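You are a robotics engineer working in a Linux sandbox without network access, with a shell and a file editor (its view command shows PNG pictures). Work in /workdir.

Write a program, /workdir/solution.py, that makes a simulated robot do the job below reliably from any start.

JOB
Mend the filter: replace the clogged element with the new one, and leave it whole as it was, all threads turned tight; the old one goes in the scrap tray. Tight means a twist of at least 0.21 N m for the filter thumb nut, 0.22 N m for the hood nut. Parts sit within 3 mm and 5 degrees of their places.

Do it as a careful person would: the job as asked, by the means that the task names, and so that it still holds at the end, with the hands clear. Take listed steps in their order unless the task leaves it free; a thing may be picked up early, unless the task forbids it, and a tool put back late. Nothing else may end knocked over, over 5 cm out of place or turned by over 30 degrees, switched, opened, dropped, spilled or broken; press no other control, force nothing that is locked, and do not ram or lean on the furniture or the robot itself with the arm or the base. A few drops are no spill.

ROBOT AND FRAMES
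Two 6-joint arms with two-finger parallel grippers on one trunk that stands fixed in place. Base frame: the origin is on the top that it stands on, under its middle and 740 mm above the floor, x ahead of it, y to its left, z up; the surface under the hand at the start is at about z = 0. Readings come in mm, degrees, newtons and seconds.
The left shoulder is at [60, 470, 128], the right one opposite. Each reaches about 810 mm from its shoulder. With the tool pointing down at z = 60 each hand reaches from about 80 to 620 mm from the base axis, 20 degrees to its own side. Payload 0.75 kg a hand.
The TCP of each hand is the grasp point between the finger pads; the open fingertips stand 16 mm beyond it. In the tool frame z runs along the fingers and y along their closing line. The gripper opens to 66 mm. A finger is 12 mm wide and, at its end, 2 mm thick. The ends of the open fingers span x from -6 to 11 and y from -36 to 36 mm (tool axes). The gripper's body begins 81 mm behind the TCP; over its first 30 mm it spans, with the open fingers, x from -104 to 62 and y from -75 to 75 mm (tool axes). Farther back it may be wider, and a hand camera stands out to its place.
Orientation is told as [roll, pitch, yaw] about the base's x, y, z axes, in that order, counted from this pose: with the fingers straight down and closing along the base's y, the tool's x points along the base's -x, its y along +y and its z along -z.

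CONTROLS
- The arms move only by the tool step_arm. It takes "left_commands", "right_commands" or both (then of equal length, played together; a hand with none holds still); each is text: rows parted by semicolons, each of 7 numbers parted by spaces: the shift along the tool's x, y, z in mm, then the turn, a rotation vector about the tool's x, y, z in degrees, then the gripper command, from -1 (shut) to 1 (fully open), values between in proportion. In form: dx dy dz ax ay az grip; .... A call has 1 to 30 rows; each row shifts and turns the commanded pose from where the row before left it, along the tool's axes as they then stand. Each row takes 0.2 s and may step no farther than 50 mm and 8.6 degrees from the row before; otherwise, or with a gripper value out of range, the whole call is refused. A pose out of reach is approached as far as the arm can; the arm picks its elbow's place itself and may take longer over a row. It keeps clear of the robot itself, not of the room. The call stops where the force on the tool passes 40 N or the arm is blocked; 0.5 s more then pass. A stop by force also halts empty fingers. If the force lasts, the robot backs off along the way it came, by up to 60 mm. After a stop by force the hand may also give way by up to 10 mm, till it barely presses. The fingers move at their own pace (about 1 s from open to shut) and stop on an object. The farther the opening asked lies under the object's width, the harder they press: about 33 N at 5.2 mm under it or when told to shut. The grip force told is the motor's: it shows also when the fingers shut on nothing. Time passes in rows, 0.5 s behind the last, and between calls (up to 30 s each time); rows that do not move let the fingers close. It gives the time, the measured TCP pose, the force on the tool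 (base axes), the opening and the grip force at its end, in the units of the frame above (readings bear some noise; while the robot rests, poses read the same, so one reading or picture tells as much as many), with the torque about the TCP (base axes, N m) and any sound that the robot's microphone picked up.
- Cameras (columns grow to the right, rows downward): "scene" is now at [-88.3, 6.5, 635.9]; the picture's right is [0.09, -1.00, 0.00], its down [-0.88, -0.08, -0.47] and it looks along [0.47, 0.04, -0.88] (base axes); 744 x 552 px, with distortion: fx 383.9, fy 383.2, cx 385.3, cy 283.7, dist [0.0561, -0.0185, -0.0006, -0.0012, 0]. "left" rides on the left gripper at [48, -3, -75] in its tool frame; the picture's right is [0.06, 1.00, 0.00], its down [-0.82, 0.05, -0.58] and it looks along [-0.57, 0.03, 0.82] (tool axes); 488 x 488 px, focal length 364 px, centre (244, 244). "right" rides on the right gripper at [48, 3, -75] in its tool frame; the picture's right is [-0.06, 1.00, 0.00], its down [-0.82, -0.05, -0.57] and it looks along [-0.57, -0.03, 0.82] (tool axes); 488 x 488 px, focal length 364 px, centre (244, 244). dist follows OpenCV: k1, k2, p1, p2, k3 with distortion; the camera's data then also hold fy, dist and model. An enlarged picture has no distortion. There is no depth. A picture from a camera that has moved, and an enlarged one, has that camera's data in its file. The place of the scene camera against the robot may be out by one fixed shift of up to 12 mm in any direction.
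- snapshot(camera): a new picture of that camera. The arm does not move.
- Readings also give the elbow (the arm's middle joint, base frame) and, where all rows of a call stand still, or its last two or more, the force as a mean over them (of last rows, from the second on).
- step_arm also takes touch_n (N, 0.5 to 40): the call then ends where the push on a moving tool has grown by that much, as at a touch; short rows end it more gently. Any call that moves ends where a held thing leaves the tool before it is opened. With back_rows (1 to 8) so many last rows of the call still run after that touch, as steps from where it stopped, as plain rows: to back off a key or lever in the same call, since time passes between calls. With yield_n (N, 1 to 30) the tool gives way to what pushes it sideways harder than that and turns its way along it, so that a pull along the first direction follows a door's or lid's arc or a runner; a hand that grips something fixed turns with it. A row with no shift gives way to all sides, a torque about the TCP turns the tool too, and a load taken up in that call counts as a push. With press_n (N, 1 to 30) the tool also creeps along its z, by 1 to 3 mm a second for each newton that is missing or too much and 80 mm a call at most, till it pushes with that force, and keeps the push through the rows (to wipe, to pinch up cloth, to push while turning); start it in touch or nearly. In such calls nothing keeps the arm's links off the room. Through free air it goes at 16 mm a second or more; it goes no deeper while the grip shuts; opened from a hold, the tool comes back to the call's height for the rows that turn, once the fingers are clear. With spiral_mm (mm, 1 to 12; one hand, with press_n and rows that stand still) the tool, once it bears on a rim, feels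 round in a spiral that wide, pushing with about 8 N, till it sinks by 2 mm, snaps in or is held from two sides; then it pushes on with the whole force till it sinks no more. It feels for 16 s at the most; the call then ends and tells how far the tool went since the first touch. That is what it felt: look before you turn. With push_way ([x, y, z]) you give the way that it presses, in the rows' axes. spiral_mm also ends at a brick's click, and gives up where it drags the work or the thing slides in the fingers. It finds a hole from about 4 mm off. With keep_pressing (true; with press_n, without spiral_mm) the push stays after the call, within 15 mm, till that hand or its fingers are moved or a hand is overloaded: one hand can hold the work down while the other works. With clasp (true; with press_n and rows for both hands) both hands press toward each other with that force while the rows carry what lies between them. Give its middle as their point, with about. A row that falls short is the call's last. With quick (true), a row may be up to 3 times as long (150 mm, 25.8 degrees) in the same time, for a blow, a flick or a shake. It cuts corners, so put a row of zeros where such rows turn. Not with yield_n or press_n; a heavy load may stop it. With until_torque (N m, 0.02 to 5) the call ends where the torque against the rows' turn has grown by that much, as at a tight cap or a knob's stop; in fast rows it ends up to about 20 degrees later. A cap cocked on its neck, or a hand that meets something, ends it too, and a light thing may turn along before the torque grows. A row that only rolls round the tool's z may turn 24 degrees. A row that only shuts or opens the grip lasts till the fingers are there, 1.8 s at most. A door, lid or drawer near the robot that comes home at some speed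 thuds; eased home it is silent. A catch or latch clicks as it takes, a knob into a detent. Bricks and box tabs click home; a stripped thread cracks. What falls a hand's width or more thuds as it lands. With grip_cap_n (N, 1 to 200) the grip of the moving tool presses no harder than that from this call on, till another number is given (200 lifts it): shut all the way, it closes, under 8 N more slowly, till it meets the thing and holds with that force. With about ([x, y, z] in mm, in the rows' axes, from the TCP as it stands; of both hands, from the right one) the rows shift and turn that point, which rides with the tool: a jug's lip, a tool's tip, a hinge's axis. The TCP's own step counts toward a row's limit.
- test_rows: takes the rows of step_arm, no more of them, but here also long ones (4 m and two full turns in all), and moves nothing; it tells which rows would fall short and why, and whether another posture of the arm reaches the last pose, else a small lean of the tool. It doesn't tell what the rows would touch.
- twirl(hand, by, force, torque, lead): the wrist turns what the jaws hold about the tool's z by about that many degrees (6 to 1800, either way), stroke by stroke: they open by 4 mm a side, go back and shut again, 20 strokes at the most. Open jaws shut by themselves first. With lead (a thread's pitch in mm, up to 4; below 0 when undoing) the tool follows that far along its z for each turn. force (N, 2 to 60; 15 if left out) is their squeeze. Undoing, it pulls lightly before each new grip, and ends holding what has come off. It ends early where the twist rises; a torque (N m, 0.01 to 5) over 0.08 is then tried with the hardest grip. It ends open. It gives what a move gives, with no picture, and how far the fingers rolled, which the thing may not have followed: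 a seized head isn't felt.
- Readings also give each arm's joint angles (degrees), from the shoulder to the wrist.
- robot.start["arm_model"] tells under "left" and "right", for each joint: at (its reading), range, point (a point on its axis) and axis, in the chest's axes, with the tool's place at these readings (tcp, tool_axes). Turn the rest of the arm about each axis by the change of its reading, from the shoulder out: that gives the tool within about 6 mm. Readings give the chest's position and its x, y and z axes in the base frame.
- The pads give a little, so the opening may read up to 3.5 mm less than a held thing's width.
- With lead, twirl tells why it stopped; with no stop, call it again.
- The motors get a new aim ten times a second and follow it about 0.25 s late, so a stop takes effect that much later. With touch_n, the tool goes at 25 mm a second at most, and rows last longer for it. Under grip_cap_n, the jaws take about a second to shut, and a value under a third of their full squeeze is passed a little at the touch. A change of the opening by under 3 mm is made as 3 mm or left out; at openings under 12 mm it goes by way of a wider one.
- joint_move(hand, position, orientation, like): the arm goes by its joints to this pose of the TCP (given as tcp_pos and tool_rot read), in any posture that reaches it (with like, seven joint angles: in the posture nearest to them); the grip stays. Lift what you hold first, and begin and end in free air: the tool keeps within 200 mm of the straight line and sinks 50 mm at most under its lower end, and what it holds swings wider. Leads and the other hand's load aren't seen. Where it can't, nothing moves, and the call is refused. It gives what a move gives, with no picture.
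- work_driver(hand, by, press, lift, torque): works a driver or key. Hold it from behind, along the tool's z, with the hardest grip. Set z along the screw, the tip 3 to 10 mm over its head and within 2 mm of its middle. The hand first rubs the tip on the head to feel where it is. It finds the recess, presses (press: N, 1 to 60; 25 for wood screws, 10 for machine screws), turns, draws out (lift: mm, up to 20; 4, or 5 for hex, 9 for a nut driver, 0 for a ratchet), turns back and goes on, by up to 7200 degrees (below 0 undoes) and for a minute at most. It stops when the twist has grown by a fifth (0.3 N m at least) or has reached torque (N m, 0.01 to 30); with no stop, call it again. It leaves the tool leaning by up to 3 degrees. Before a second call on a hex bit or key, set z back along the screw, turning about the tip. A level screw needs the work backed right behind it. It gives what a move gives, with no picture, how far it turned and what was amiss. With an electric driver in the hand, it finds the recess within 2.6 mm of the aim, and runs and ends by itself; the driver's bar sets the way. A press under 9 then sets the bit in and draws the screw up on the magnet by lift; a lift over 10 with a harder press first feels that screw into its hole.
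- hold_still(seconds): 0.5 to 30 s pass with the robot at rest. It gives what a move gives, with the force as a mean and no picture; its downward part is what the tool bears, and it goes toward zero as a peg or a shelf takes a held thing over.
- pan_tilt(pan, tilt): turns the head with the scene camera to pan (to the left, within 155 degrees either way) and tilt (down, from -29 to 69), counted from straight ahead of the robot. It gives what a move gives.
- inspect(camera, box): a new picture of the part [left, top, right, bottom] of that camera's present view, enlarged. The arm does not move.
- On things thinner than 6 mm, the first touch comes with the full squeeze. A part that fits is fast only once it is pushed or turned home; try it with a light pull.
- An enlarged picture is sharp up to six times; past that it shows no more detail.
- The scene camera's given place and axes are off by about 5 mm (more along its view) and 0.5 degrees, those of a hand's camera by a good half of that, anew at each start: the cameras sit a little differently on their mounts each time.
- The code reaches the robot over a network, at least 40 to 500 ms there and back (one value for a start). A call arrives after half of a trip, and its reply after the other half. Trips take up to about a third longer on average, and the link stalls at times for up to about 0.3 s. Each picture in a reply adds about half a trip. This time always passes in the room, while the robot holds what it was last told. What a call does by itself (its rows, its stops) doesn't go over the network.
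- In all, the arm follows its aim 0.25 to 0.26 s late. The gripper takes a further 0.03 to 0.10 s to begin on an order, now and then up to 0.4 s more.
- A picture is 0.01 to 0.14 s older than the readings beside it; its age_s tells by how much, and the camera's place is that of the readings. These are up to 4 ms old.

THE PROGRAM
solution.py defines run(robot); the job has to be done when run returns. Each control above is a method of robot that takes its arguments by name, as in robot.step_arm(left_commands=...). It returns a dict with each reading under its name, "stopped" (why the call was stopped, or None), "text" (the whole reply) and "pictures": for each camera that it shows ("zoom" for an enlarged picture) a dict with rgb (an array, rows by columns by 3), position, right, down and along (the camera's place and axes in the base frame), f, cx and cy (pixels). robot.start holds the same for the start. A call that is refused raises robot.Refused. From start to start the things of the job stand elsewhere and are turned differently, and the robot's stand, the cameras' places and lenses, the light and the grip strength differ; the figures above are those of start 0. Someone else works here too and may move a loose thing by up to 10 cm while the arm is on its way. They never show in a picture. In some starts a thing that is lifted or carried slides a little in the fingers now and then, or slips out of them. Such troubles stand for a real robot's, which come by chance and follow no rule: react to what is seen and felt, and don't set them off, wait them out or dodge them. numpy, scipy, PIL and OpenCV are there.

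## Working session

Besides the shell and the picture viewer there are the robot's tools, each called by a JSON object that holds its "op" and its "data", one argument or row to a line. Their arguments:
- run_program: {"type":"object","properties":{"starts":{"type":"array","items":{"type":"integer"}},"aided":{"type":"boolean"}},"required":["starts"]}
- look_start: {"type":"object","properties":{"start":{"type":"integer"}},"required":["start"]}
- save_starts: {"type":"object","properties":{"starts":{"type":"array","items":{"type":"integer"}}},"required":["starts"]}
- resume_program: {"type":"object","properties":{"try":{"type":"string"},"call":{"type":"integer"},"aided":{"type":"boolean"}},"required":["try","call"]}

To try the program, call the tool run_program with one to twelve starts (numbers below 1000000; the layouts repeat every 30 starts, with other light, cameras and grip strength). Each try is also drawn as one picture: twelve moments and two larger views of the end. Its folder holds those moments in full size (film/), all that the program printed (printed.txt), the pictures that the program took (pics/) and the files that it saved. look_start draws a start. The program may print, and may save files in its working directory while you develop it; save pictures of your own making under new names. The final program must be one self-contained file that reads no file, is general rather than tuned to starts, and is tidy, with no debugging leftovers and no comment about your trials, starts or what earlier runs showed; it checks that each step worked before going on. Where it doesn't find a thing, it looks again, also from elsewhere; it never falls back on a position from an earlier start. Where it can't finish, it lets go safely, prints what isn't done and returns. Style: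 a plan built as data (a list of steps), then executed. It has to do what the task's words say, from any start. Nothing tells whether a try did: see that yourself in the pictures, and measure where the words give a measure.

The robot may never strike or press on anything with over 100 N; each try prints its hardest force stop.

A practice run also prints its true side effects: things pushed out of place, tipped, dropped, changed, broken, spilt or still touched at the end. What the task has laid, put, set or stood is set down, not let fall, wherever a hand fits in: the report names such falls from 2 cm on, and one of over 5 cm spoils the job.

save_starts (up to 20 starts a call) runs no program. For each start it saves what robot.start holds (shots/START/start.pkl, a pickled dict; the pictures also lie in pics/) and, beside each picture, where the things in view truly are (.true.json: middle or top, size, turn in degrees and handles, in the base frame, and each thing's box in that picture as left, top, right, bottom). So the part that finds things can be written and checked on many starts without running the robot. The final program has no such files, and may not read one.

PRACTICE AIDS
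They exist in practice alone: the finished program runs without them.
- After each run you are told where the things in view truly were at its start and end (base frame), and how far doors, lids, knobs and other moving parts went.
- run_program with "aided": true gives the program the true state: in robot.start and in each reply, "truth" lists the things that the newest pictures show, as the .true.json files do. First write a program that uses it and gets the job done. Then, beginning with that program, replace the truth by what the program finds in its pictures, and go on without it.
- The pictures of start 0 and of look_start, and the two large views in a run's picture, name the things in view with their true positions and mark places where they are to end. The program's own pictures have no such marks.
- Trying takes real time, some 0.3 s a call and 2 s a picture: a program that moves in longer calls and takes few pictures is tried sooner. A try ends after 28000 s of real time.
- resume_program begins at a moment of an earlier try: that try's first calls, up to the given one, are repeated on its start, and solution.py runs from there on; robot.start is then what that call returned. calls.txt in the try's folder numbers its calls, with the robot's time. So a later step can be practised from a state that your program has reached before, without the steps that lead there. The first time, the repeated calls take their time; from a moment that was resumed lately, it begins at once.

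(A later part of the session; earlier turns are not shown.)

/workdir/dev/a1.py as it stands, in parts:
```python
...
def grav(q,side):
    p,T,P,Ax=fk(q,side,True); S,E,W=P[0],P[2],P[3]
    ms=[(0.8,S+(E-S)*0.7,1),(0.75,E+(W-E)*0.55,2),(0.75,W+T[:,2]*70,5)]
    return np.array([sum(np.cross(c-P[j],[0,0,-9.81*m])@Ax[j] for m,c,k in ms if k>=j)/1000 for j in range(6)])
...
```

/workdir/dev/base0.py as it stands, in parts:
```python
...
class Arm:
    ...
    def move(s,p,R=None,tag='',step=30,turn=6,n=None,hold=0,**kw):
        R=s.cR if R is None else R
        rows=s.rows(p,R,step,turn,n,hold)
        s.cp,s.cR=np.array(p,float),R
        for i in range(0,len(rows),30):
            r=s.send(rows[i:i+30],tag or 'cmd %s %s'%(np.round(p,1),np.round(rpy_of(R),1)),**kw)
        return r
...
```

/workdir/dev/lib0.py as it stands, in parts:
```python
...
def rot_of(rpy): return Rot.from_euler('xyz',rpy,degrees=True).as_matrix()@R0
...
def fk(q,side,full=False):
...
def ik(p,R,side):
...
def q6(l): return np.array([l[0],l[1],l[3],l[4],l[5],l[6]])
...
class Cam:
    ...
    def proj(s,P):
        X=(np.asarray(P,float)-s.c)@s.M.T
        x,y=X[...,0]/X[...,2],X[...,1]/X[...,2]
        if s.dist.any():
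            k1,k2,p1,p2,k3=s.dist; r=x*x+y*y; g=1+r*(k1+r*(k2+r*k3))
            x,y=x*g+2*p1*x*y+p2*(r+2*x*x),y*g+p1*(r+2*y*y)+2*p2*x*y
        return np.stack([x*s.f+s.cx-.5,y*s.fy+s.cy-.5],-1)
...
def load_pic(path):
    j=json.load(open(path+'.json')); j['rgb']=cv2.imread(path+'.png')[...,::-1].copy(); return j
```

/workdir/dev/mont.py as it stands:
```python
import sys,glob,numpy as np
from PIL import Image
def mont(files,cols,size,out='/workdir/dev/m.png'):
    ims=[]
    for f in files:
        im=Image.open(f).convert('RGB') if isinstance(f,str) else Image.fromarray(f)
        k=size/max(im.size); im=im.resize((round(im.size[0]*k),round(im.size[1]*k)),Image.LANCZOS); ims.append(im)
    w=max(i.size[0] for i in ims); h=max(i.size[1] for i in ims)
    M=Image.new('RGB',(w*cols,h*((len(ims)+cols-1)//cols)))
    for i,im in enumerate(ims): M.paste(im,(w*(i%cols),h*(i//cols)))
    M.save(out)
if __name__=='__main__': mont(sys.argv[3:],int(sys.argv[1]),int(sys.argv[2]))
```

View /workdir/dev/m.png

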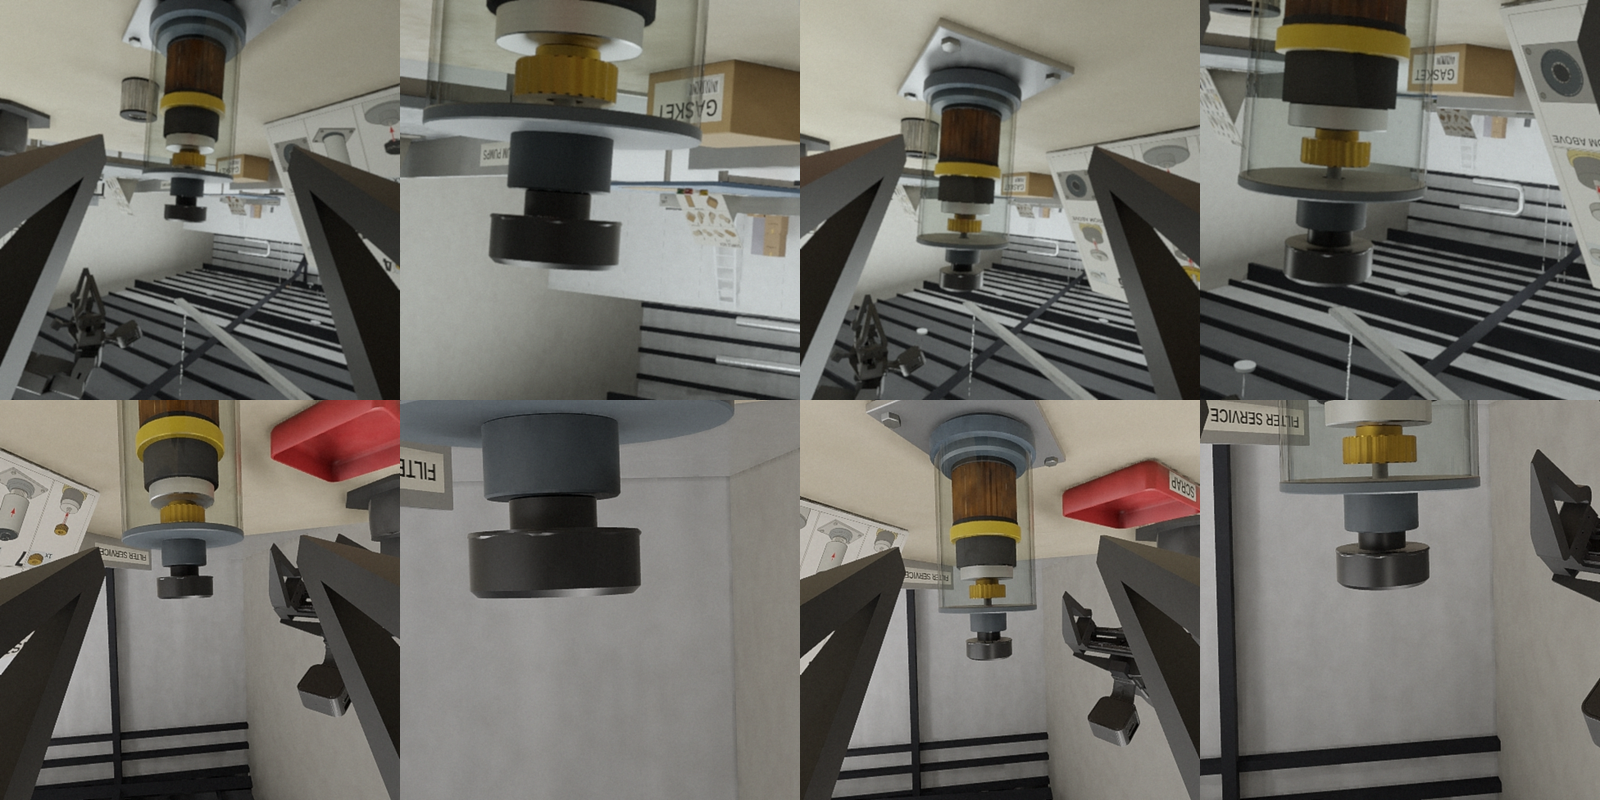

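```bash
cd /workdir/dev; cat > fit0.py <<'EOF'
from lib0 import *
from scipy.optimize import least_squares
import copy
np.set_printoptions(precision=2,suppress=True,linewidth=170)
def hidden(P,c,cyls,eps=0.25):
    D=P-c; out=np.zeros(len(P),bool)
    a=D[:,0]**2+D[:,1]**2+1e-12; b=D[:,0]*c[0]+D[:,1]*c[1]
    for r,z0,z1 in cyls:
        disc=b*b-a*(c[0]**2+c[1]**2-(r-eps)**2); s=np.sqrt(np.maximum(disc,0))
        ta=(z0+eps-c[2])/D[:,2]; tb=(z1-eps-c[2])/D[:,2]
        lo=np.maximum((-b-s)/a,np.minimum(ta,tb)); hi=np.minimum((-b+s)/a,np.maximum(ta,tb))
        out|=(disc>0)&(np.maximum(lo,0)<np.minimum(hi,1))
    return out
def samples(edges,c):
    P=[];T=[];I=[]
    for k,e in enumerate(edges):
        if e[0]=='c':
            _,r,z,n=e; a=(np.arange(n)+.5)*2*np.pi/n
            p=np.c_[r*np.cos(a),r*np.sin(a),np.full(n,z)]; t=np.c_[-np.sin(a),np.cos(a),np.zeros(n)]
        elif e[0]=='s':
            _,r,z0,z1,n=e; d=np.hypot(c[0],c[1]); b=np.arctan2(c[1],c[0]); h=np.arccos(min(r/d,1))
            a=np.repeat([b-h,b+h],n); z=np.tile(z0+(z1-z0)*(np.arange(n)+1)/(n+1),2)
            p=np.c_[r*np.cos(a),r*np.sin(a),z]; t=np.tile([0,0,1.],(2*n,1))
        else:
            _,A,B,n=e; A=np.array(A,float);B=np.array(B,float)
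            p=A+(B-A)*((np.arange(n)+1)/(n+1))[:,None]; t=np.tile((B-A)/np.linalg.norm(B-A),(n,1))
        P.append(p);T.append(t);I+= [k]*len(p)
    return np.vstack(P),np.vstack(T),np.array(I)
def prep(rgb,s=0.8):
    return cv2.GaussianBlur(np.log(rgb.astype(np.float32)+25),(0,0),s)
def normals(cam,P,T):
    uv=cam.proj(P); t=cam.proj(P+T*.1)-uv; t/=np.linalg.norm(t,axis=1)[:,None]+1e-12
    return uv,np.c_[-t[:,1],t[:,0]]
def search(img,uv,n,w):
    s=np.arange(-w-1,w+1.01,.5); t=np.c_[n[:,1],-n[:,0]]
    acc=0
    for k in(-1.2,0,1.2):
        X=(uv+k*t)[:,None]+n[:,None]*s[None,:,None]
        acc=acc+cv2.remap(img,X[...,0].astype(np.float32),X[...,1].astype(np.float32),cv2.INTER_LINEAR,borderMode=cv2.BORDER_REPLICATE)/3
    g=np.linalg.norm(acc[:,2:]-acc[:,:-2],axis=2); s=s[1:-1]
    pk=(g[:,1:-1]>=g[:,:-2])&(g[:,1:-1]>g[:,2:])
    sc=np.where(pk,np.minimum(g[:,1:-1],.15)*np.exp(-.5*(s[1:-1]/(.7*w))**2),0)
    i=sc.argmax(1)+1; k=np.arange(len(i)); a,b,c=g[k,i-1],g[k,i],g[k,i+1]
    d=s[i]+.5*np.clip(.5*(a-c)/np.minimum(a-2*b+c,-1e-9),-.5,.5)
    return d,np.where(sc.max(1)>0,b,0)
def shift_search(img,uv,n,w):
    gx=cv2.Sobel(img,-1,1,0)/8; gy=cv2.Sobel(img,-1,0,1)/8
    H,W=img.shape[:2]; gx=cv2.copyMakeBorder(gx,w,w,w,w,0); gy=cv2.copyMakeBorder(gy,w,w,w,w,0)
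    S=np.zeros((2*w+1,2*w+1))
    for (u,v),m in zip(np.round(uv).astype(int),n):
        if not(0<=u<W and 0<=v<H): continue
        a,b=gx[v:v+2*w+1,u:u+2*w+1],gy[v:v+2*w+1,u:u+2*w+1]
        S+=np.clip(np.linalg.norm(a*m[0]+b*m[1],axis=2)-np.linalg.norm(-a*m[1]+b*m[0],axis=2),-.01,.05)
    j,i=np.unravel_index(S.argmax(),S.shape)
    return np.array([i-w,j-w],float),S.max()/len(uv)/.05
def moved(cam,x):
    c=copy.copy(cam); c.c=cam.c+x[:3]; c.M=cam.M@Rot.from_rotvec(x[3:6],degrees=True).as_matrix().T; return c
FING={'right':[[(-5,215),(122,174),(134,212),(10,495),(-5,495)],[(366,160),(495,205),(495,495),(482,495),(356,198)]],
      'left':[[(-5,190),(126,158),(135,196),(0,470),(-5,470)],[(358,173),(495,215),(495,495),(470,495),(346,210)]]}
def free(uv,cam,side):
    H,W=cam.rgb.shape[:2]
    ok=(uv[:,0]>3)&(uv[:,0]<W-4)&(uv[:,1]>3)&(uv[:,1]<H-4)
    if side:
        u=(uv+.5-[cam.cx,cam.cy])/cam.f*363.5+243.5
        for poly in FING[side]:
            ok&=np.array([cv2.pointPolygonTest(np.array(poly,np.float32),(float(a),float(b)),True)<-4 for a,b in u])
    return ok
def draw(cam,uv,k=2,col=(0,255,0),im=None):
    if im is None: im=cv2.resize(cam.rgb,None,fx=k,fy=k,interpolation=cv2.INTER_CUBIC)
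    for u in uv: cv2.circle(im,tuple(np.round(((u+.5)*k-.5)*8).astype(int)),8,col,-1,cv2.LINE_AA,3)
    return im
D0=dict(nr=18,nz=170,nch=1.2,nb=156.5,hub=9,kr=14,kz=150,lr=37.5,lz=134,lb=131,br=41,bz=20,px=48,py=65,pz=6,dr=27,dz0=73,dz1=82)
def model(d):
    px,py,pz=d['px'],d['py'],d['pz']; C=[(px,py),(-px,py),(-px,-py),(px,-py)]
    E=[('c',d['nr']-d['nch'],d['nz'],40),('c',d['nr'],d['nb'],40),('s',d['nr'],d['nb'],d['nz']-d['nch'],4),('s',d['hub'],d['kz'],d['nb'],2),('s',d['kr'],d['lz'],d['kz'],5),('c',d['kr'],d['lz'],30),('c',d['kr'],d['kz'],30),
       ('c',d['lr'],d['lz'],80),('c',d['lr'],d['lb'],80),('c',d['br'],d['bz'],60),('c',d['br'],pz,60),('c',d['dr'],d['dz0'],40)]
    E+=[('l',(*C[i],pz),(*C[(i+1)%4],pz),25) for i in range(4)]
    cyl=[(d['nr'],d['nb'],d['nz']-d['nch']),(d['nr']-d['nch'],160,d['nz']),(d['hub'],150,157),(d['kr'],d['lz'],d['kz']),(d['lr'],d['lb'],d['lz']),(d['br'],pz,d['bz']),(25,20,73),(d['dr'],73,82),(23,82,102)]
    return E,cyl
def match(cam,img,side,d,w):
    E,cyl=model(d); P,T,I=samples(E,cam.c); uv,n=normals(cam,P,T)
    ok=~hidden(P,cam.c,cyl)&free(uv,cam,side); k=np.where(ok)[0]
    dd,g=search(img,uv[k],n[k],w); good=g>.025; k=k[good]
    return k,uv[k]+n[k]*dd[good,None],n[k]
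def resid(cam,d,m):
    P,T,I=samples(model(d)[0],cam.c); k,tg,n=m
    return ((cam.proj(P[k])-tg)*n).sum(1)
def fit(cam,side,d,w=45):
    img=prep(cam.rgb); z=cam.f/363.5
    E,cyl=model(d); P,T,I=samples(E,cam.c); uv,n=normals(cam,P,T); ok=~hidden(P,cam.c,cyl)&free(uv,cam,side)
    big=prep(cam.rgb,1.5*z); tg=uv.copy()
    for grp in (I<9,I>=12):
        if (ok&grp).sum()<10: ok&=~grp; continue
        s,sc=shift_search(big,uv[ok&grp],n[ok&grp],int(w*z)); tg[grp]+=s
    ok&=(I<9)|(I>=12)
    x=least_squares(lambda x:np.r_[((moved(cam,x).proj(P[ok])-tg[ok])*n[ok]).sum(1)/3/z,x/[1,1,1,.3,.3,.3]/3],np.zeros(6)).x
    for w in(8,6,4,3,2,2):
        m=match(moved(cam,x),img,side,d,int(w*z))
        x=least_squares(lambda x:np.r_[resid(moved(cam,x),d,m)/z,x/[1,1,1,.3,.3,.3]/20],x,loss='cauchy',f_scale=w/5).x
    r=resid(moved(cam,x),d,m)
    return x,m,np.median(np.abs(r)),(np.abs(r)<z).sum()/ok.sum()
EOF
cat > a4.py <<'EOF'
from fit0 import *
from mont import mont
ims=[]
for nm,side in (('005_left','left'),('008_left','left'),('016_right','right'),('019_right','right')):
    cam=Cam(load_pic('../runs/008_start0/pics/'+nm)); cam.c-=[270,0,0]
    x,m,e,fr=fit(cam,side,D0); print(x,e,fr)
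    c=moved(cam,x); E,cyl=model(D0); P,T,I=samples(E,c.c)
    ims.append(draw(c,c.proj(P[~hidden(P,c.c,cyl)]))[:750,250:700][::-1,::-1].copy())
mont(ims,4,750)
EOF
python3 a4.py
```

```text
[ 14.65   6.65 -25.    -4.87   1.83  -3.17] 0.5004243770604342 0.6571428571428571
[ 6.34  8.77 -1.21  2.21  1.34  3.12] 0.4018149822230246 0.9025270758122743
[-3.66  3.11  0.45  0.26 -1.32  1.73] 0.41786485935172163 0.7511737089201878
[-14.68   8.56   0.31   0.16  -1.69  -0.65] 0.6117353254638815 0.8473282442748091
```

View /workdir/dev/m.png

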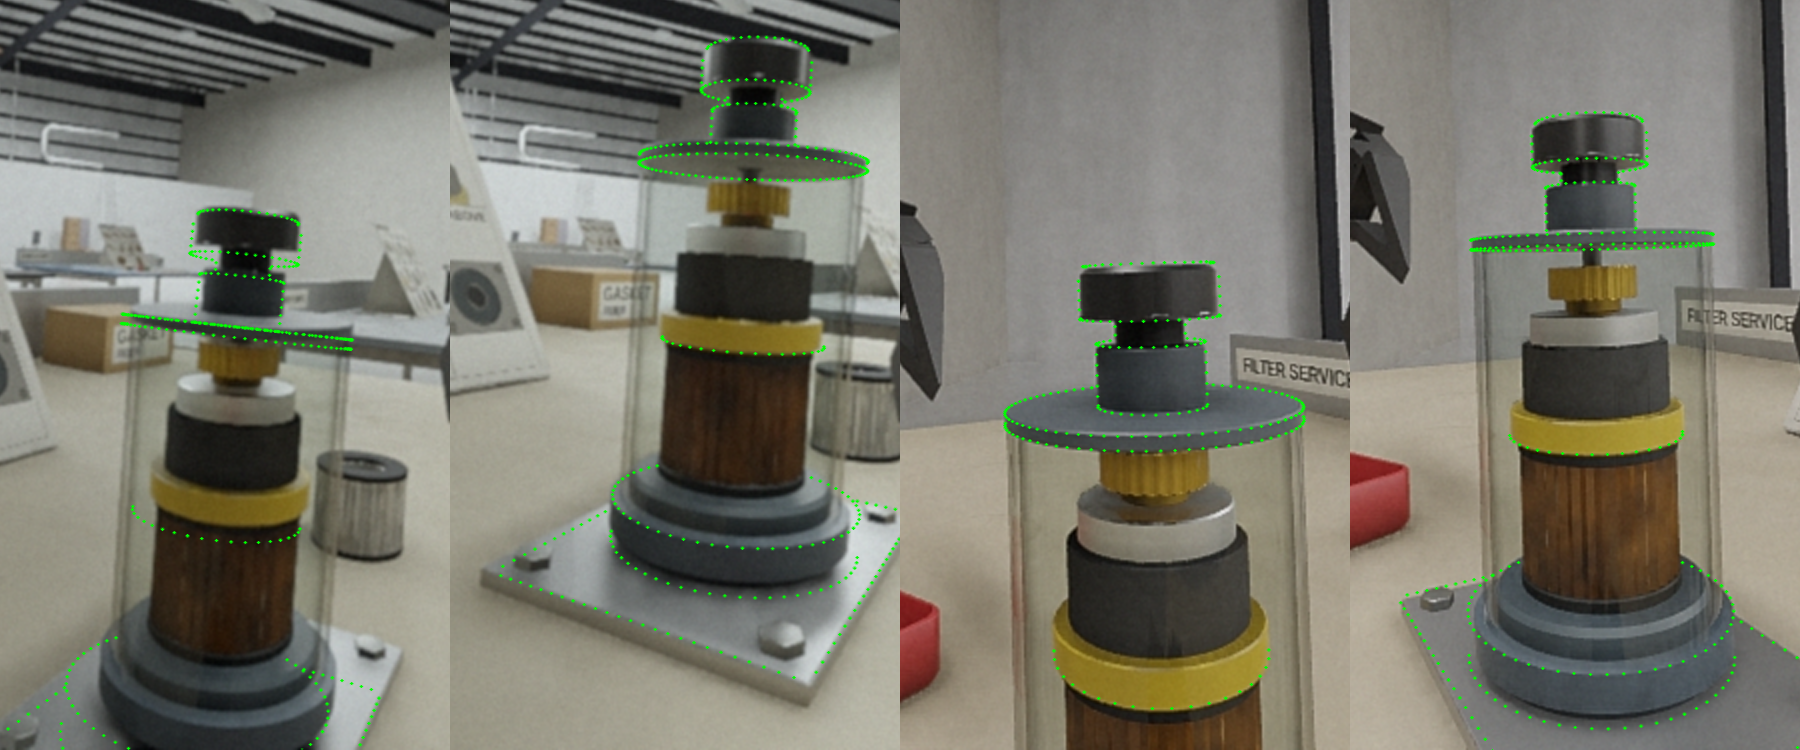

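```bash
cd /workdir/dev; cat > a5.py <<'EOF'
from fit0 import *
from mont import mont
d=dict(D0); d.update(px=50,py=65,pz=8,br=39)
V=[]
for s in (0,14,13,7):
    side,F,LOG,pics=pickle.load(open(f'../runs/007_start{s}/log.pkl','rb'))
    for i,p in pics:
        cam=Cam(p); cam.c-=[*F,0]; V.append(dict(s=s,side=side,cam=cam,r=LOG[i][1],F=F,prev=LOG[i-1][1]))
keys=['nch','nb','kr','lz','lb','br','px','py','pz','hub']
for it in range(3):
    for v in V:
        v['x'],v['m'],v['e'],v['fr']=fit(v['cam'],v['side'],d)
    print(np.percentile([v['e'] for v in V],[10,50,90]),np.percentile([v['fr'] for v in V],[0,10,50,90]))
    G=[v for v in V if v['fr']>.6]
    # Gauss-Newton with the poses eliminated
    for k in range(3):
        H=np.eye(len(keys))*1; b=np.zeros(len(keys))
        for v in G:
            r=resid(moved(v['cam'],v['x']),d,v['m']); w=1/np.sqrt(1+(r/.4)**2)
            Jx=np.array([(resid(moved(v['cam'],v['x']+e*.01),d,v['m'])-r)/.01 for e in np.eye(6)]).T*w[:,None]
            Jd=np.array([(resid(moved(v['cam'],v['x']),{**d,k:d[k]+.01},v['m'])-r)/.01 for k in keys]).T*w[:,None]
            Pi=np.linalg.pinv(Jx); Jd2=Jd-Jx@Pi@Jd; H+=Jd2.T@Jd2; b+=Jd2.T@(r*w); v['u']=(Pi@(r*w),Pi@Jd)
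        st=-np.linalg.solve(H,b)
        for v in G: v['x']=v['x']-v['u'][0]-v['u'][1]@st
        for k,x in zip(keys,st): d[k]+=x
    print({k:round(float(d[k]),2) for k in keys})
pickle.dump((V,d),open('V.pkl','wb'))
ims=[]
for v in V[1::11]:
    c=moved(v['cam'],v['x']); E,cyl=model(d); P,T,I=samples(E,c.c)
    ims.append(draw(c,c.proj(P[~hidden(P,c.c,cyl)]))[:640,260:760].copy())
mont(ims,4,520)
EOF
time python3 a5.py
```

```text
[0.37 0.44 0.52] [0.67 0.88 0.95 1.03]
{'nch': 1.5, 'nb': 157.09, 'kr': 13.82, 'lz': 134.37, 'lb': 130.89, 'br': 39.31, 'px': 49.62, 'py': 64.69, 'pz': 7.99, 'hub': 9.0}
[0.29 0.34 0.42] [0.48 0.95 1.08 1.14]
{'nch': 1.72, 'nb': 157.46, 'kr': 13.77, 'lz': 134.53, 'lb': 130.91, 'br': 39.59, 'px': 49.57, 'py': 64.65, 'pz': 6.98, 'hub': 9.0}
[0.24 0.28 0.35] [0.47 0.99 1.11 1.15]
{'nch': 1.82, 'nb': 157.63, 'kr': 13.75, 'lz': 134.55, 'lb': 130.96, 'br': 39.75, 'px': 49.6, 'py': 64.65, 'pz': 6.26, 'hub': 9.0}
real	1m15.805s
user	1m19.470s
sys	0m2.263s
```

View /workdir/dev/m.png

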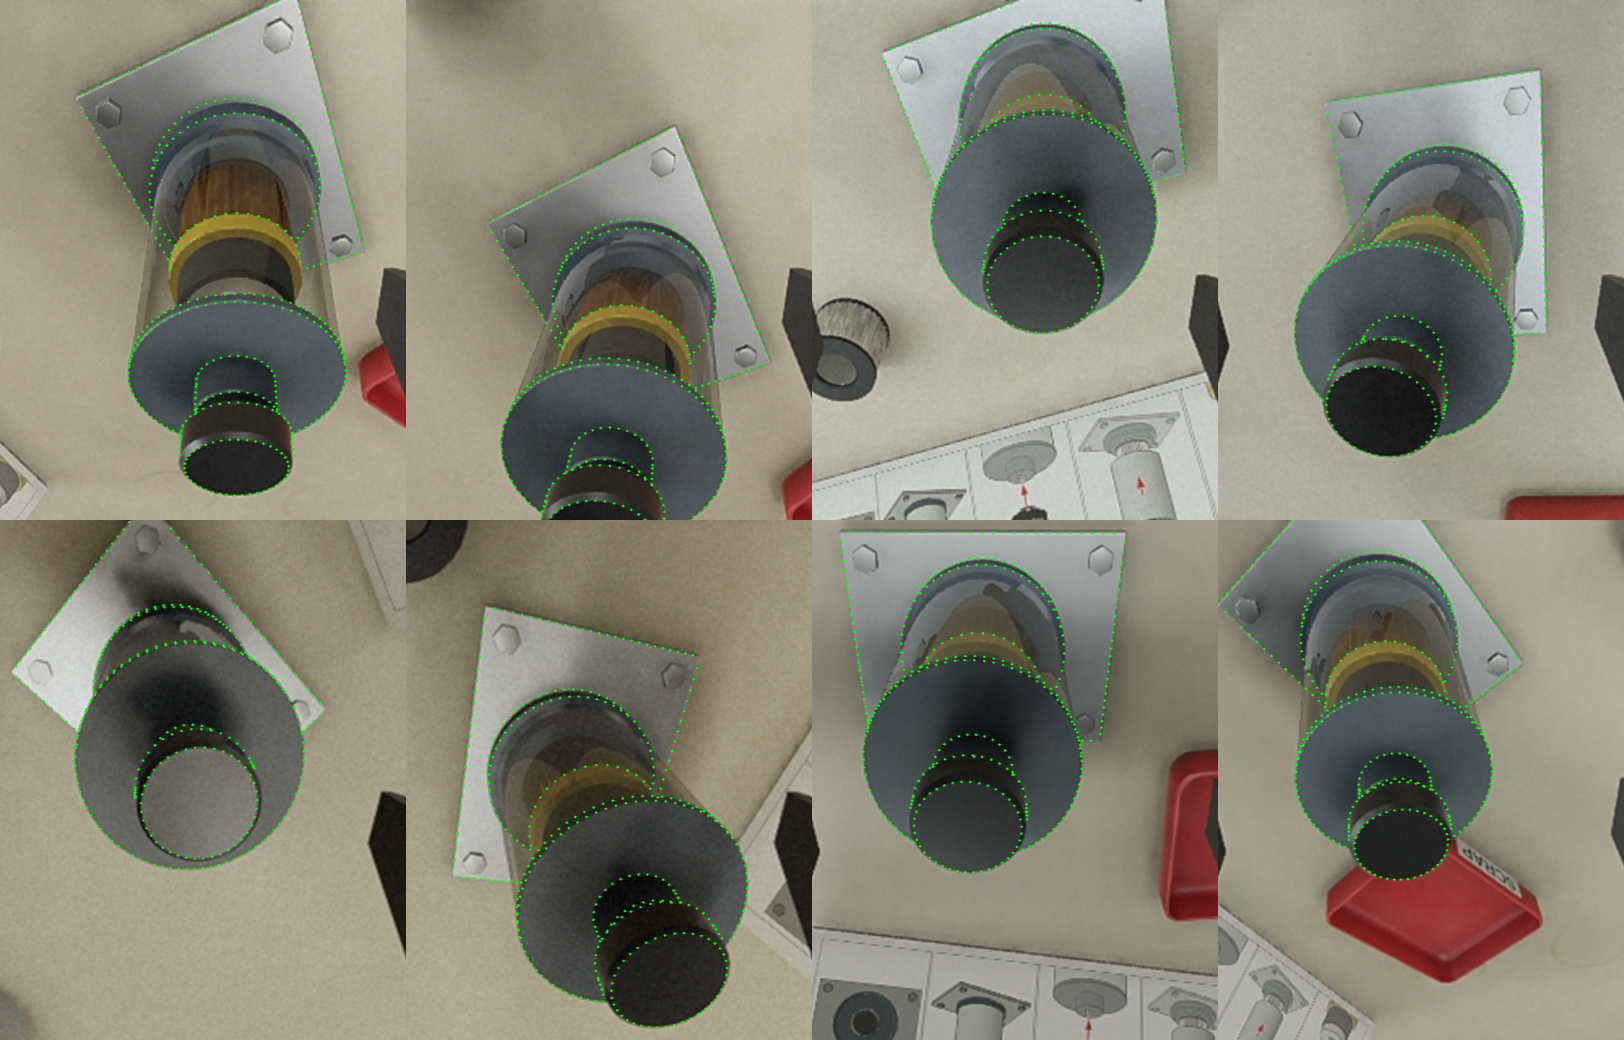

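```bash
cd /workdir/dev; cat > a6.py <<'EOF'
from fit0 import *
from a1 import grav
V,d=pickle.load(open('V.pkl','rb'))
d.update(pz=6,px=49.7,py=64.7,br=39.9,nch=2,nb=157.6,lz=134.6)
for v in V: v['x'],v['m'],v['e'],v['fr']=fit(v['cam'],v['side'],d)
pickle.dump((V,d),open('V2.pkl','wb'))
EOF
python3 a6.py; cat > a7.py <<'EOF'
from fit0 import *
from a1 import grav
V,d=pickle.load(open('V2.pkl','rb'))
for s in (0,14,13,7):
    G=[v for v in V if v['s']==s and v['fr']>.9]; side=G[0]['side']
    for v in G:
        r=v['r']; v['p']=np.array(r[side+'_tcp_pos']); v['R']=rot_of(r[side+'_tool_rot']); v['q']=ik(v['p'],v['R'],side); v['g']=grav(v['q'],side)
        v['sg']=np.sign(v['q']-q6(v['prev'][side+'_joint angles']))
        v['cl']=v['R'].T@(v['cam'].c+[*v['F'],0]-v['p']); v['Ml']=v['cam'].M@v['R']
    cl=np.mean([v['cl'] for v in G],0); Ml=Rot.from_matrix([v['Ml'] for v in G]).mean().as_matrix()
    print('== start',s,side,len(G),'cam in tool',cl,'x mean',np.mean([v['x'] for v in G],0),'sd',np.std([v['x'] for v in G],0))
    def pred(v,t):
        dq=t[:6]+np.array([0,t[12],t[13],t[14],t[14],0])*(v['g']-[0,5.5,3.35,0,0,0])+t[15:21]*v['sg']
        p,R=fk(v['q']+dq,side); c=copy.copy(v['cam']); c.c=p+R@(cl+t[6:9])-[*v['F'],0]+t[21:24]; c.M=Ml@Rot.from_rotvec(t[9:12],degrees=True).as_matrix()@R.T
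        return c
    for name,sig in (('off+cam',[3]*6+[3]*3+[.4]*3+[1e-4]*12),('+sag',[3]*6+[3]*3+[.4]*3+[2,2,5]+[1e-4]*9),('+backlash',[3]*6+[3]*3+[.4]*3+[2,2,5]+[1]*6+[1e-4]*3),('+shift',[3]*6+[3]*3+[.4]*3+[2,2,5]+[1]*6+[10]*3)):
        def res(t):
            o=[]
            for v in G:
                c=pred(v,t); ct=moved(v['cam'],v['x'])
                o.append(np.r_[c.M@(np.array([0,0,150])-c.c)-ct.M@(np.array([0,0,150])-ct.c),Rot.from_matrix(c.M.T@ct.M).as_rotvec(degrees=True)])
            return np.array(o)
        t=least_squares(lambda t:np.r_[(res(t)/[.3,.3,.5,.2,.2,.3]).ravel(),t/sig],np.zeros(24),x_scale=sig).x
        print(' %-9s'%name,'res',res(t).std(0),'off',t[:6],'cam',t[6:12],'sag',t[12:15],'bl',t[15:21] if name[1] in'bs' else '',t[21:] if name=='+shift' else '')
EOF
python3 a7.py
```

```text
== start 0 right 22 cam in tool [ 47.87   2.26 -75.59] x mean [-5.14  2.24 -1.14  0.51 -2.37 -0.29] sd [1.19 1.39 0.86 0.28 0.13 0.35]
 off+cam   res [0.35 0.4  0.39 0.16 0.12 0.29] off [ 1.02 -0.27  0.39 -2.05 -1.35  0.89] cam [ 2.34  1.06  0.19 -0.05  0.18 -0.  ] sag [ 0. -0. -0.] bl  
 +sag      res [0.35 0.4  0.41 0.15 0.1  0.3 ] off [ 1.01 -0.31  0.63 -2.04 -1.55  0.9 ] cam [ 2.32  1.08 -0.73 -0.06  0.18 -0.  ] sag [ 0.01 -0.18 -0.37] bl [ 0. -0.  0.  0.  0.  0.] 
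 +backlash res [0.33 0.34 0.39 0.13 0.09 0.27] off [ 1.   -0.35  0.74 -2.04 -1.64  0.9 ] cam [ 2.19  1.19 -1.06 -0.06  0.2   0.  ] sag [ 0.01 -0.06 -0.45] bl [0.03 0.02 0.05 0.02 0.07 0.09] 
 +shift    res [0.32 0.35 0.36 0.13 0.08 0.27] off [ 0.7  -0.58  0.86 -2.05 -1.55  0.66] cam [ 2.25  0.83 -0.69 -0.04  0.21 -0.  ] sag [ 0.04 -0.13 -0.15] bl [0.03 0.02 0.04 0.02 0.06 0.09] [-2.15  2.03 -0.62]
== start 14 right 21 cam in tool [ 47.59   3.45 -75.65] x mean [ 0.89 -4.    2.87 -2.07 -0.26 -2.03] sd [1.53 2.28 1.3  0.3  0.34 0.17]
 off+cam   res [0.54 0.5  0.47 0.18 0.15 0.18] off [-0.25  0.63 -0.53 -0.86  1.61  1.71] cam [ 3.97 -1.33 -3.28 -0.29 -0.04 -0.05] sag [-0.  0. -0.] bl  
 +sag      res [0.53 0.45 0.45 0.18 0.14 0.19] off [-0.25  0.65 -0.33 -0.85  1.39  1.73] cam [ 4.08 -1.38 -4.51 -0.29 -0.02 -0.06] sag [-0.02  0.56 -1.23] bl [ 0. -0.  0.  0.  0. -0.] 
 +backlash res [0.42 0.41 0.38 0.17 0.14 0.17] off [-0.26  0.62 -0.38 -0.83  1.46  1.69] cam [ 3.77 -1.29 -4.06 -0.31 -0.03 -0.05] sag [-0.02  0.44 -1.01] bl [0.05 0.01 0.05 0.02 0.05 0.07] 
 +shift    res [0.36 0.32 0.34 0.13 0.13 0.15] off [ 0.2  -0.19  0.07 -0.78  1.92  2.06] cam [ 4.52 -0.97 -5.42 -0.32  0.03 -0.06] sag [ 0.04 -0.51 -0.51] bl [0.06 0.01 0.06 0.02 0.04 0.08] [ 5.47  2.54 -4.86]
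== start 13 left 22 cam in tool [ 48.5   -3.41 -75.29] x mean [ 3.42 -0.1   1.5   0.91 -0.31 -2.05] sd [1.14 1.14 0.79 0.26 0.23 0.09]
 off+cam   res [0.42 0.39 0.4  0.12 0.19 0.12] off [ 0.02  0.17  0.43 -0.62 -0.01 -2.08] cam [-1.33  0.64 -4.65  0.05  0.07 -0.03] sag [-0.  0. -0.] bl  
 +sag      res [0.31 0.35 0.41 0.11 0.14 0.13] off [ 0.    0.27  0.62 -0.57 -0.21 -2.08] cam [-1.04  0.69 -6.25  0.07  0.14 -0.03] sag [-0.01  0.36 -1.52] bl [ 0.  0. -0.  0.  0.  0.] 
 +backlash res [0.28 0.36 0.41 0.1  0.13 0.14] off [ 0.    0.26  0.67 -0.58 -0.26 -2.08] cam [-1.06  0.63 -6.41  0.05  0.14 -0.03] sag [-0.01  0.36 -1.52] bl [0.01 0.02 0.03 0.02 0.04 0.08] 
 +shift    res [0.26 0.35 0.41 0.11 0.13 0.15] off [ 0.09  0.27  0.91 -0.58 -0.45 -1.99] cam [-0.96  0.55 -4.01  0.06  0.17 -0.03] sag [-0.02  0.15 -0.63] bl [0.02 0.02 0.02 0.02 0.04 0.08] [0.66 0.18 3.67]
== start 7 right 19 cam in tool [ 47.95   2.5  -75.5 ] x mean [-8.15  6.97 -2.84  2.48 -2.01  1.52] sd [2.01 1.48 1.13 0.25 0.27 0.29]
 off+cam   res [0.34 0.23 0.63 0.14 0.22 0.14] off [ 1.72  0.02 -0.1  -0.95 -2.52 -0.05] cam [ 0.31 -0.1   1.54 -0.39  0.48 -0.  ] sag [ 0. -0. -0.] bl  
 +sag      res [0.35 0.2  0.4  0.13 0.21 0.14] off [ 1.74 -0.04  0.06 -0.99 -2.64 -0.03] cam [ 0.14 -0.15  1.11 -0.37  0.44 -0.  ] sag [ 0.06 -0.21  0.13] bl [-0. -0. -0.  0.  0. -0.] 
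 +backlash res [0.32 0.22 0.35 0.13 0.21 0.17] off [ 1.76 -0.05  0.08 -1.   -2.65 -0.01] cam [ 0.09 -0.2   1.1  -0.37  0.44 -0.  ] sag [ 0.07 -0.09  0.19] bl [-0.01 -0.    0.01  0.    0.03 -0.08] 
 +shift    res [0.13 0.16 0.33 0.08 0.1  0.15] off [ 0.49  0.29 -0.53 -1.04 -2.46 -1.14] cam [ 0.08 -1.21 -0.74 -0.35  0.4   0.  ] sag [ 0.03  0.1  -0.54] bl [-0.    0.01  0.02  0.01  0.03 -0.02] [-9.85  0.81 -2.49]
```

```bash
cd /workdir; cat dev/base0.py dev/kin.py > solution.py; cat >> solution.py <<'EOF'
def quiet(s,tag,dt=0): pass
Arm.show=quiet
def run(robot):
    out=[]
    for side,m in (('left',1),('right',-1)):
        A=Arm(robot,side)
        A.move([250,400*m,300],rot_of([0,0,0]))
        A.move([250,480*m,130],rot_of([0,15,0]))
        for g in (1,0.5,0,-0.5,-1):
            A.grip=g; A.move(A.cp,n=1,hold=3)
            r=robot.snapshot(camera=side)
            out.append((side,{a:b for a,b in A.r.items() if a!='pictures'},r['pictures'][side]))
            print(side,g,A.r[side+'_gripper_width'],A.r[side+'_gripper_force'])
    pickle.dump(out,open('log.pkl','wb'))
EOF
```

```text
(no output)
```

{"op": "run_program", "data": {
  "starts": [14,7]
}}

```text
start 14: the program ran to its end; ended at 33 s after 24 calls; force stops 0; side effects: none; picture: runs/009_start14/film.png
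truly, at the start (base frame, mm): new element middle [363.0, -256.0, 23.0], turned -11.0 degrees; baffle disc middle [270.0, -100.0, 78.0], turned -90.0 degrees; charcoal cartridge middle [270.0, -100.0, 92.0], turned -90.0 degrees; filter hood middle [270.0, -100.0, 85.0], turned -90.0 degrees; hood nut middle [270.0, -100.0, 160.0], turned -90.0 degrees; clogged element middle [270.0, -100.0, 51.0], turned -90.0 degrees; scrap tray top [195.0, 157.0, 4.0], turned -89.0 degrees; filter leaflet middle [568.0, -169.0, 133.0], turned -84.0 degrees
truly, at the end (base frame, mm): new element middle [363.0, -256.0, 23.0], turned -11.0 degrees; baffle disc middle [270.0, -100.0, 78.0], turned -90.0 degrees; charcoal cartridge middle [270.0, -100.0, 92.0], turned -90.0 degrees; filter hood middle [270.0, -100.0, 85.0], turned -90.0 degrees; hood nut middle [270.0, -100.0, 160.0], turned -90.0 degrees; clogged element middle [270.0, -100.0, 51.0], turned -90.0 degrees; scrap tray top [195.0, 157.0, 4.0], turned -89.0 degrees; scrap tray middle [195.0, 157.0, 15.0], turned -89.0 degrees; filter leaflet middle [568.0, -169.0, 133.0], turned -84.0 degrees
left 1 66.0 0.0
left 0.5 50.0 0.0
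left 0 33.0 0.1
left -0.5 17.0 0.1
left -1 0.0 26.2
right 1 66.0 0.0
right 0.5 50.0 0.0
right 0 33.0 0.0
right -0.5 17.0 0.0
right -1 0.0 25.9

start 7: the program ran to its end; ended at 23 s after 24 calls; force stops 0; side effects: none; picture: runs/009_start7/film.png
truly, at the start (base frame, mm): new element middle [123.0, -226.0, 23.0], turned -30.0 degrees; baffle disc middle [170.0, -50.0, 78.0], turned -90.0 degrees; charcoal cartridge middle [170.0, -50.0, 92.0], turned -90.0 degrees; filter hood middle [170.0, -50.0, 85.0], turned -90.0 degrees; hood nut middle [170.0, -50.0, 160.0], turned -90.0 degrees; clogged element middle [170.0, -50.0, 51.0], turned -90.0 degrees; scrap tray top [274.0, 130.0, 4.0], turned -84.0 degrees; filter leaflet middle [494.0, 13.0, 133.0], turned -99.0 degrees
truly, at the end (base frame, mm): new element middle [123.0, -226.0, 23.0], turned -30.0 degrees; baffle disc middle [170.0, -50.0, 78.0], turned -90.0 degrees; charcoal cartridge middle [170.0, -50.0, 92.0], turned -90.0 degrees; filter hood middle [170.0, -50.0, 85.0], turned -90.0 degrees; hood nut middle [170.0, -50.0, 160.0], turned -90.0 degrees; clogged element middle [170.0, -50.0, 51.0], turned -90.0 degrees; scrap tray top [274.0, 130.0, 4.0], turned -84.0 degrees; scrap tray middle [274.0, 130.0, 15.0], turned -84.0 degrees; gasket carton middle [600.0, -600.0, 35.0], turned -95.0 degrees
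left 1 66.0 0.0
left 0.5 50.0 0.1
left 0 33.0 0.1
left -0.5 17.0 0.0
left -1 0.0 25.9
right 1 66.0 0.1
right 0.5 50.0 0.0
right 0 33.0 0.1
right -0.5 17.0 0.1
right -1 0.0 25.7
```

```bash
cd /workdir/dev; python3 -c "
import pickle,numpy as np
from mont import mont
o=pickle.load(open('../runs/009_start14/log.pkl','rb'))
g=lambda im:(255*(im/255.)**.55).astype(np.uint8)
mont([g(o[i][2]['rgb']) for i in (5,7,8,9)],2,800)"
```

```text
(no output)
```

View /workdir/dev/m.png

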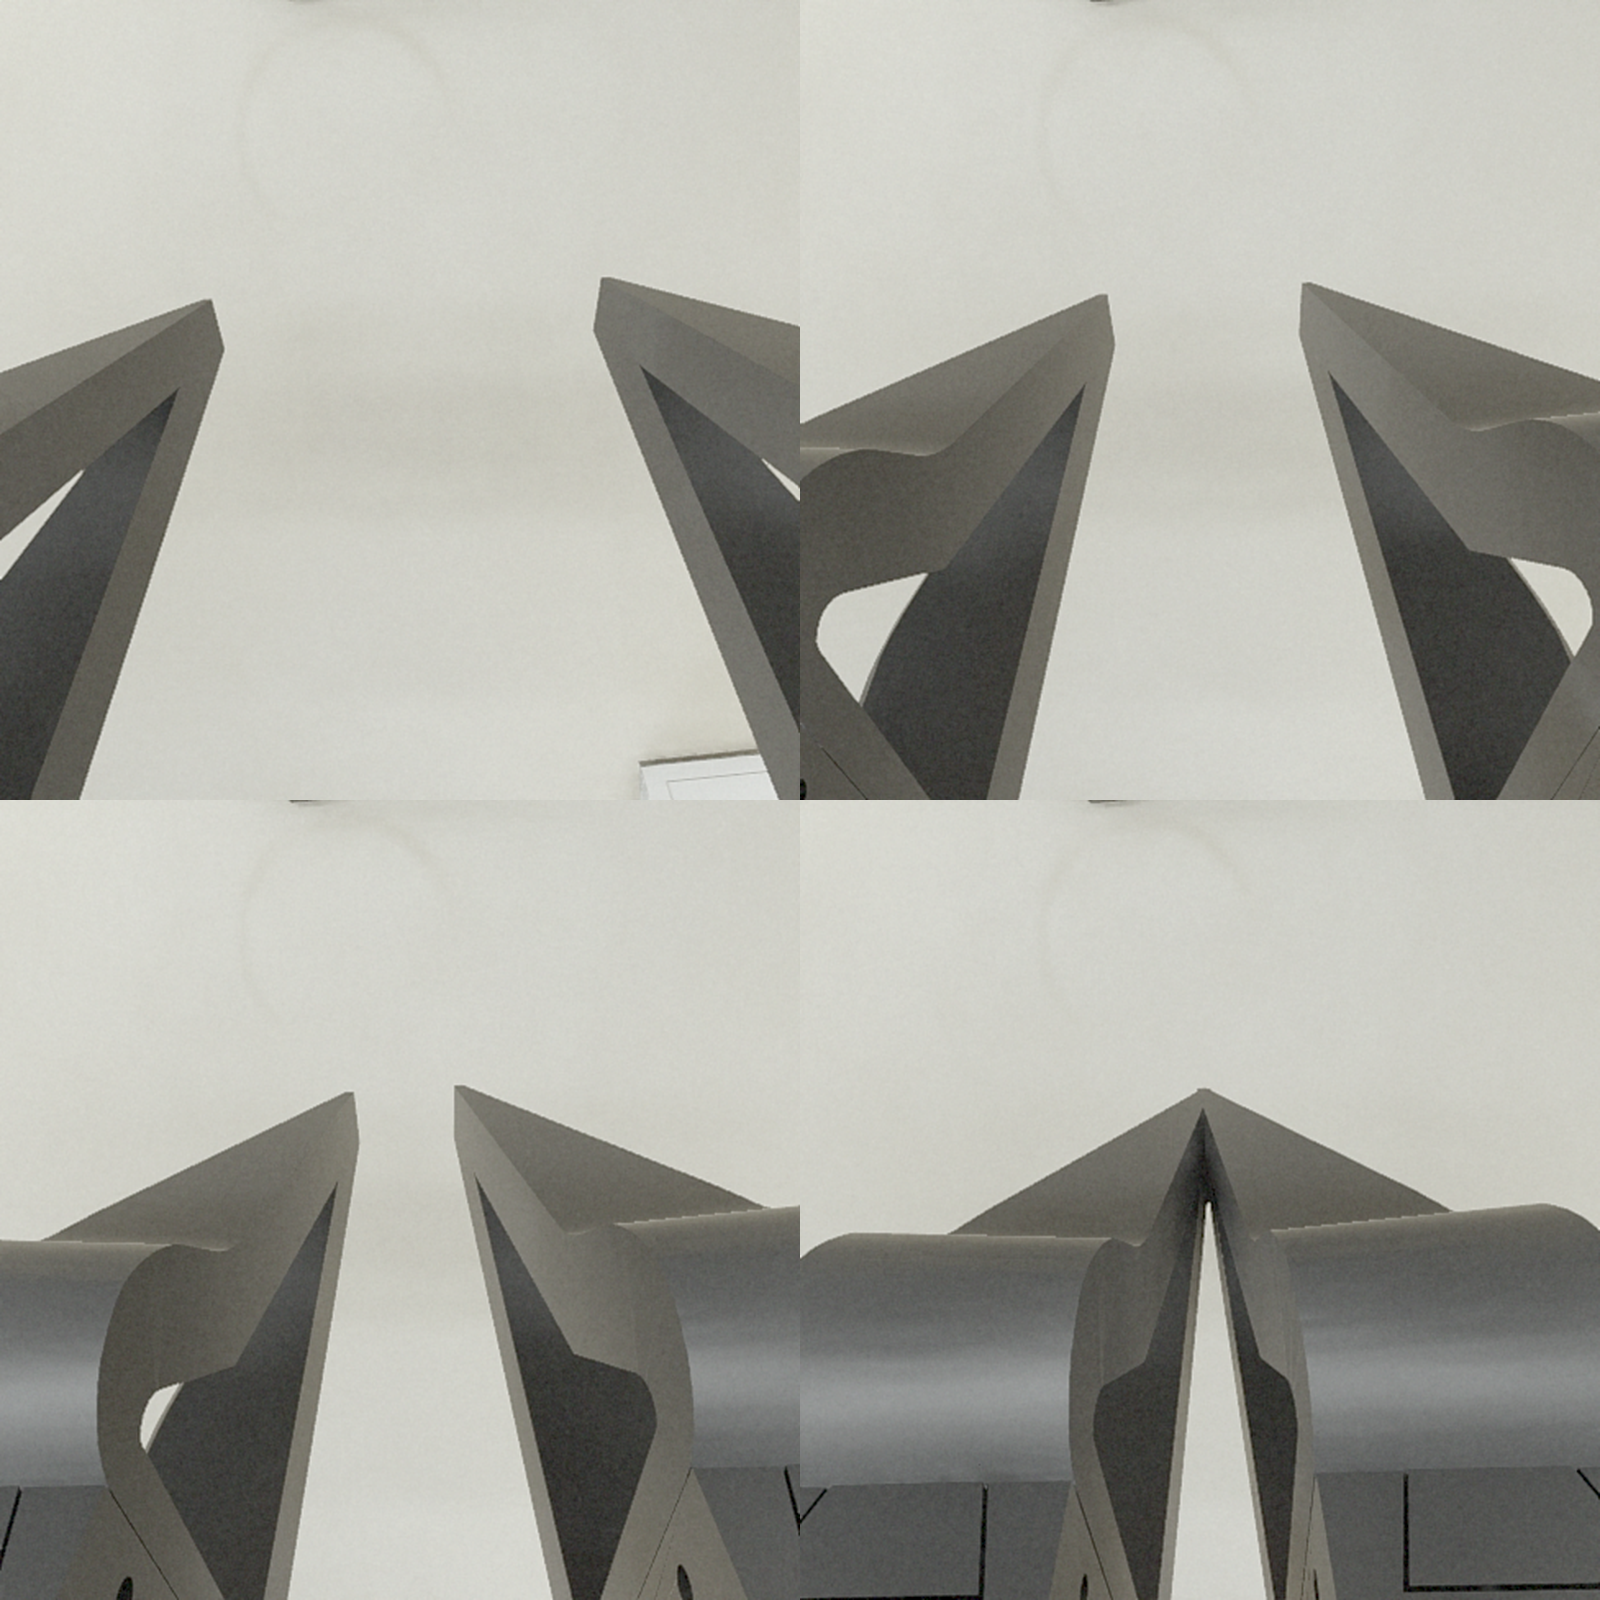

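```bash
cd /workdir/dev; cat > a8.py <<'EOF'
from fit0 import *
from mont import mont
def toolcam(pic,r,side):
    cam=Cam(pic); p=np.array(r[side+'_tcp_pos']); R=rot_of(r[side+'_tool_rot'])
    cam.c=R.T@(cam.c-p); cam.M=cam.M@R; return cam
V=[]
for s in (14,7):
    for side,r,pic in pickle.load(open(f'../runs/009_start{s}/log.pkl','rb')):
        w=r[side+'_gripper_width']
        if w>10: V.append(dict(key=(s,side,'o'),cam=toolcam(pic,r,side),w=w,side=side))
for s in range(40):
    r=pickle.load(open(f'../shots/{s}/start.pkl','rb'))
    for side in('left','right'): V.append(dict(key=(s,side,'s'),cam=toolcam(r['pictures'][side],r,side),w=66,side=side))
for side in ('left','right'):
    G=[v for v in V if v['side']==side]
    c=np.mean([v['cam'].c for v in G],0); M=Rot.from_matrix([v['cam'].M for v in G]).mean().as_matrix()
    print(side,c,np.std([v['cam'].c for v in G],0),np.round(M,4).tolist(),np.std([Rot.from_matrix(v['cam'].M@M.T).as_rotvec(degrees=True) for v in G],0))
    for v in G: v['cam'].c=c;v['cam'].M=M
# A inner near tip, B inner far tip, E outer near tip, C outer near edge at z=-25, D inner far edge at z=-40
def pts(t,w):
    return [np.array([t[0],w/2+t[1],t[2]]),np.array([t[3],w/2+t[4],t[5]]),np.array([t[6],w/2+t[7],t[2]]),np.array([t[8],w/2+t[9],-12]),np.array([t[10],w/2+t[11],-35])]
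def edges(t,w):
    A,B,E,C,D=pts(t,w); out=[]
    for m in(1,-1):
        k=np.array([1,m,1]); out+=[('l',A*k,B*k,8),('l',E*k,C*k,25),('l',B*k,D*k,30)]
    return out
cam=V[4]['cam']; print(V[4]['key'])
def hit(uv,y):
    d=np.array([(uv[0]-244)/363.5,(uv[1]-244)/363.5,1])@cam.M; return cam.c+d*(y-cam.c[1])/d[1]
for a,b in (((128.7,182.4),(366.6,169)),((136.7,212.9),(362.4,201.3))): print(hit(a,-33),hit(b,33))
print(hit((48.8,488),-36),hit((464,488),36),hit((0,227.5),-48),hit((488,199),48))
pickle.dump(V,open('VF.pkl','wb'))
EOF
python3 a8.py
```

```text
left [ 47.65  -2.49 -75.27] [0.8  1.1  0.26] [[0.0595, 0.9982, 0.0001], [-0.8166, 0.0487, -0.5751], [-0.5741, 0.0342, 0.8181]] [0.06 0.07 0.06]
right [ 47.46   2.74 -75.53] [0.54 0.54 0.17] [[-0.0601, 0.9982, -0.0], [-0.8166, -0.0492, -0.5751], [-0.574, -0.0345, 0.8181]] [0.06 0.06 0.06]
(14, 'right', 'o')
[  4.04 -33.    19.92] [ 6.21 33.   15.24]
[ -6.03 -33.    19.86] [-3.34 33.   14.89]
[-22.49 -36.   -47.8 ] [-24.35  36.   -48.75] [ 11.59 -48.   -14.54] [ 11.26  48.   -12.8 ]
```

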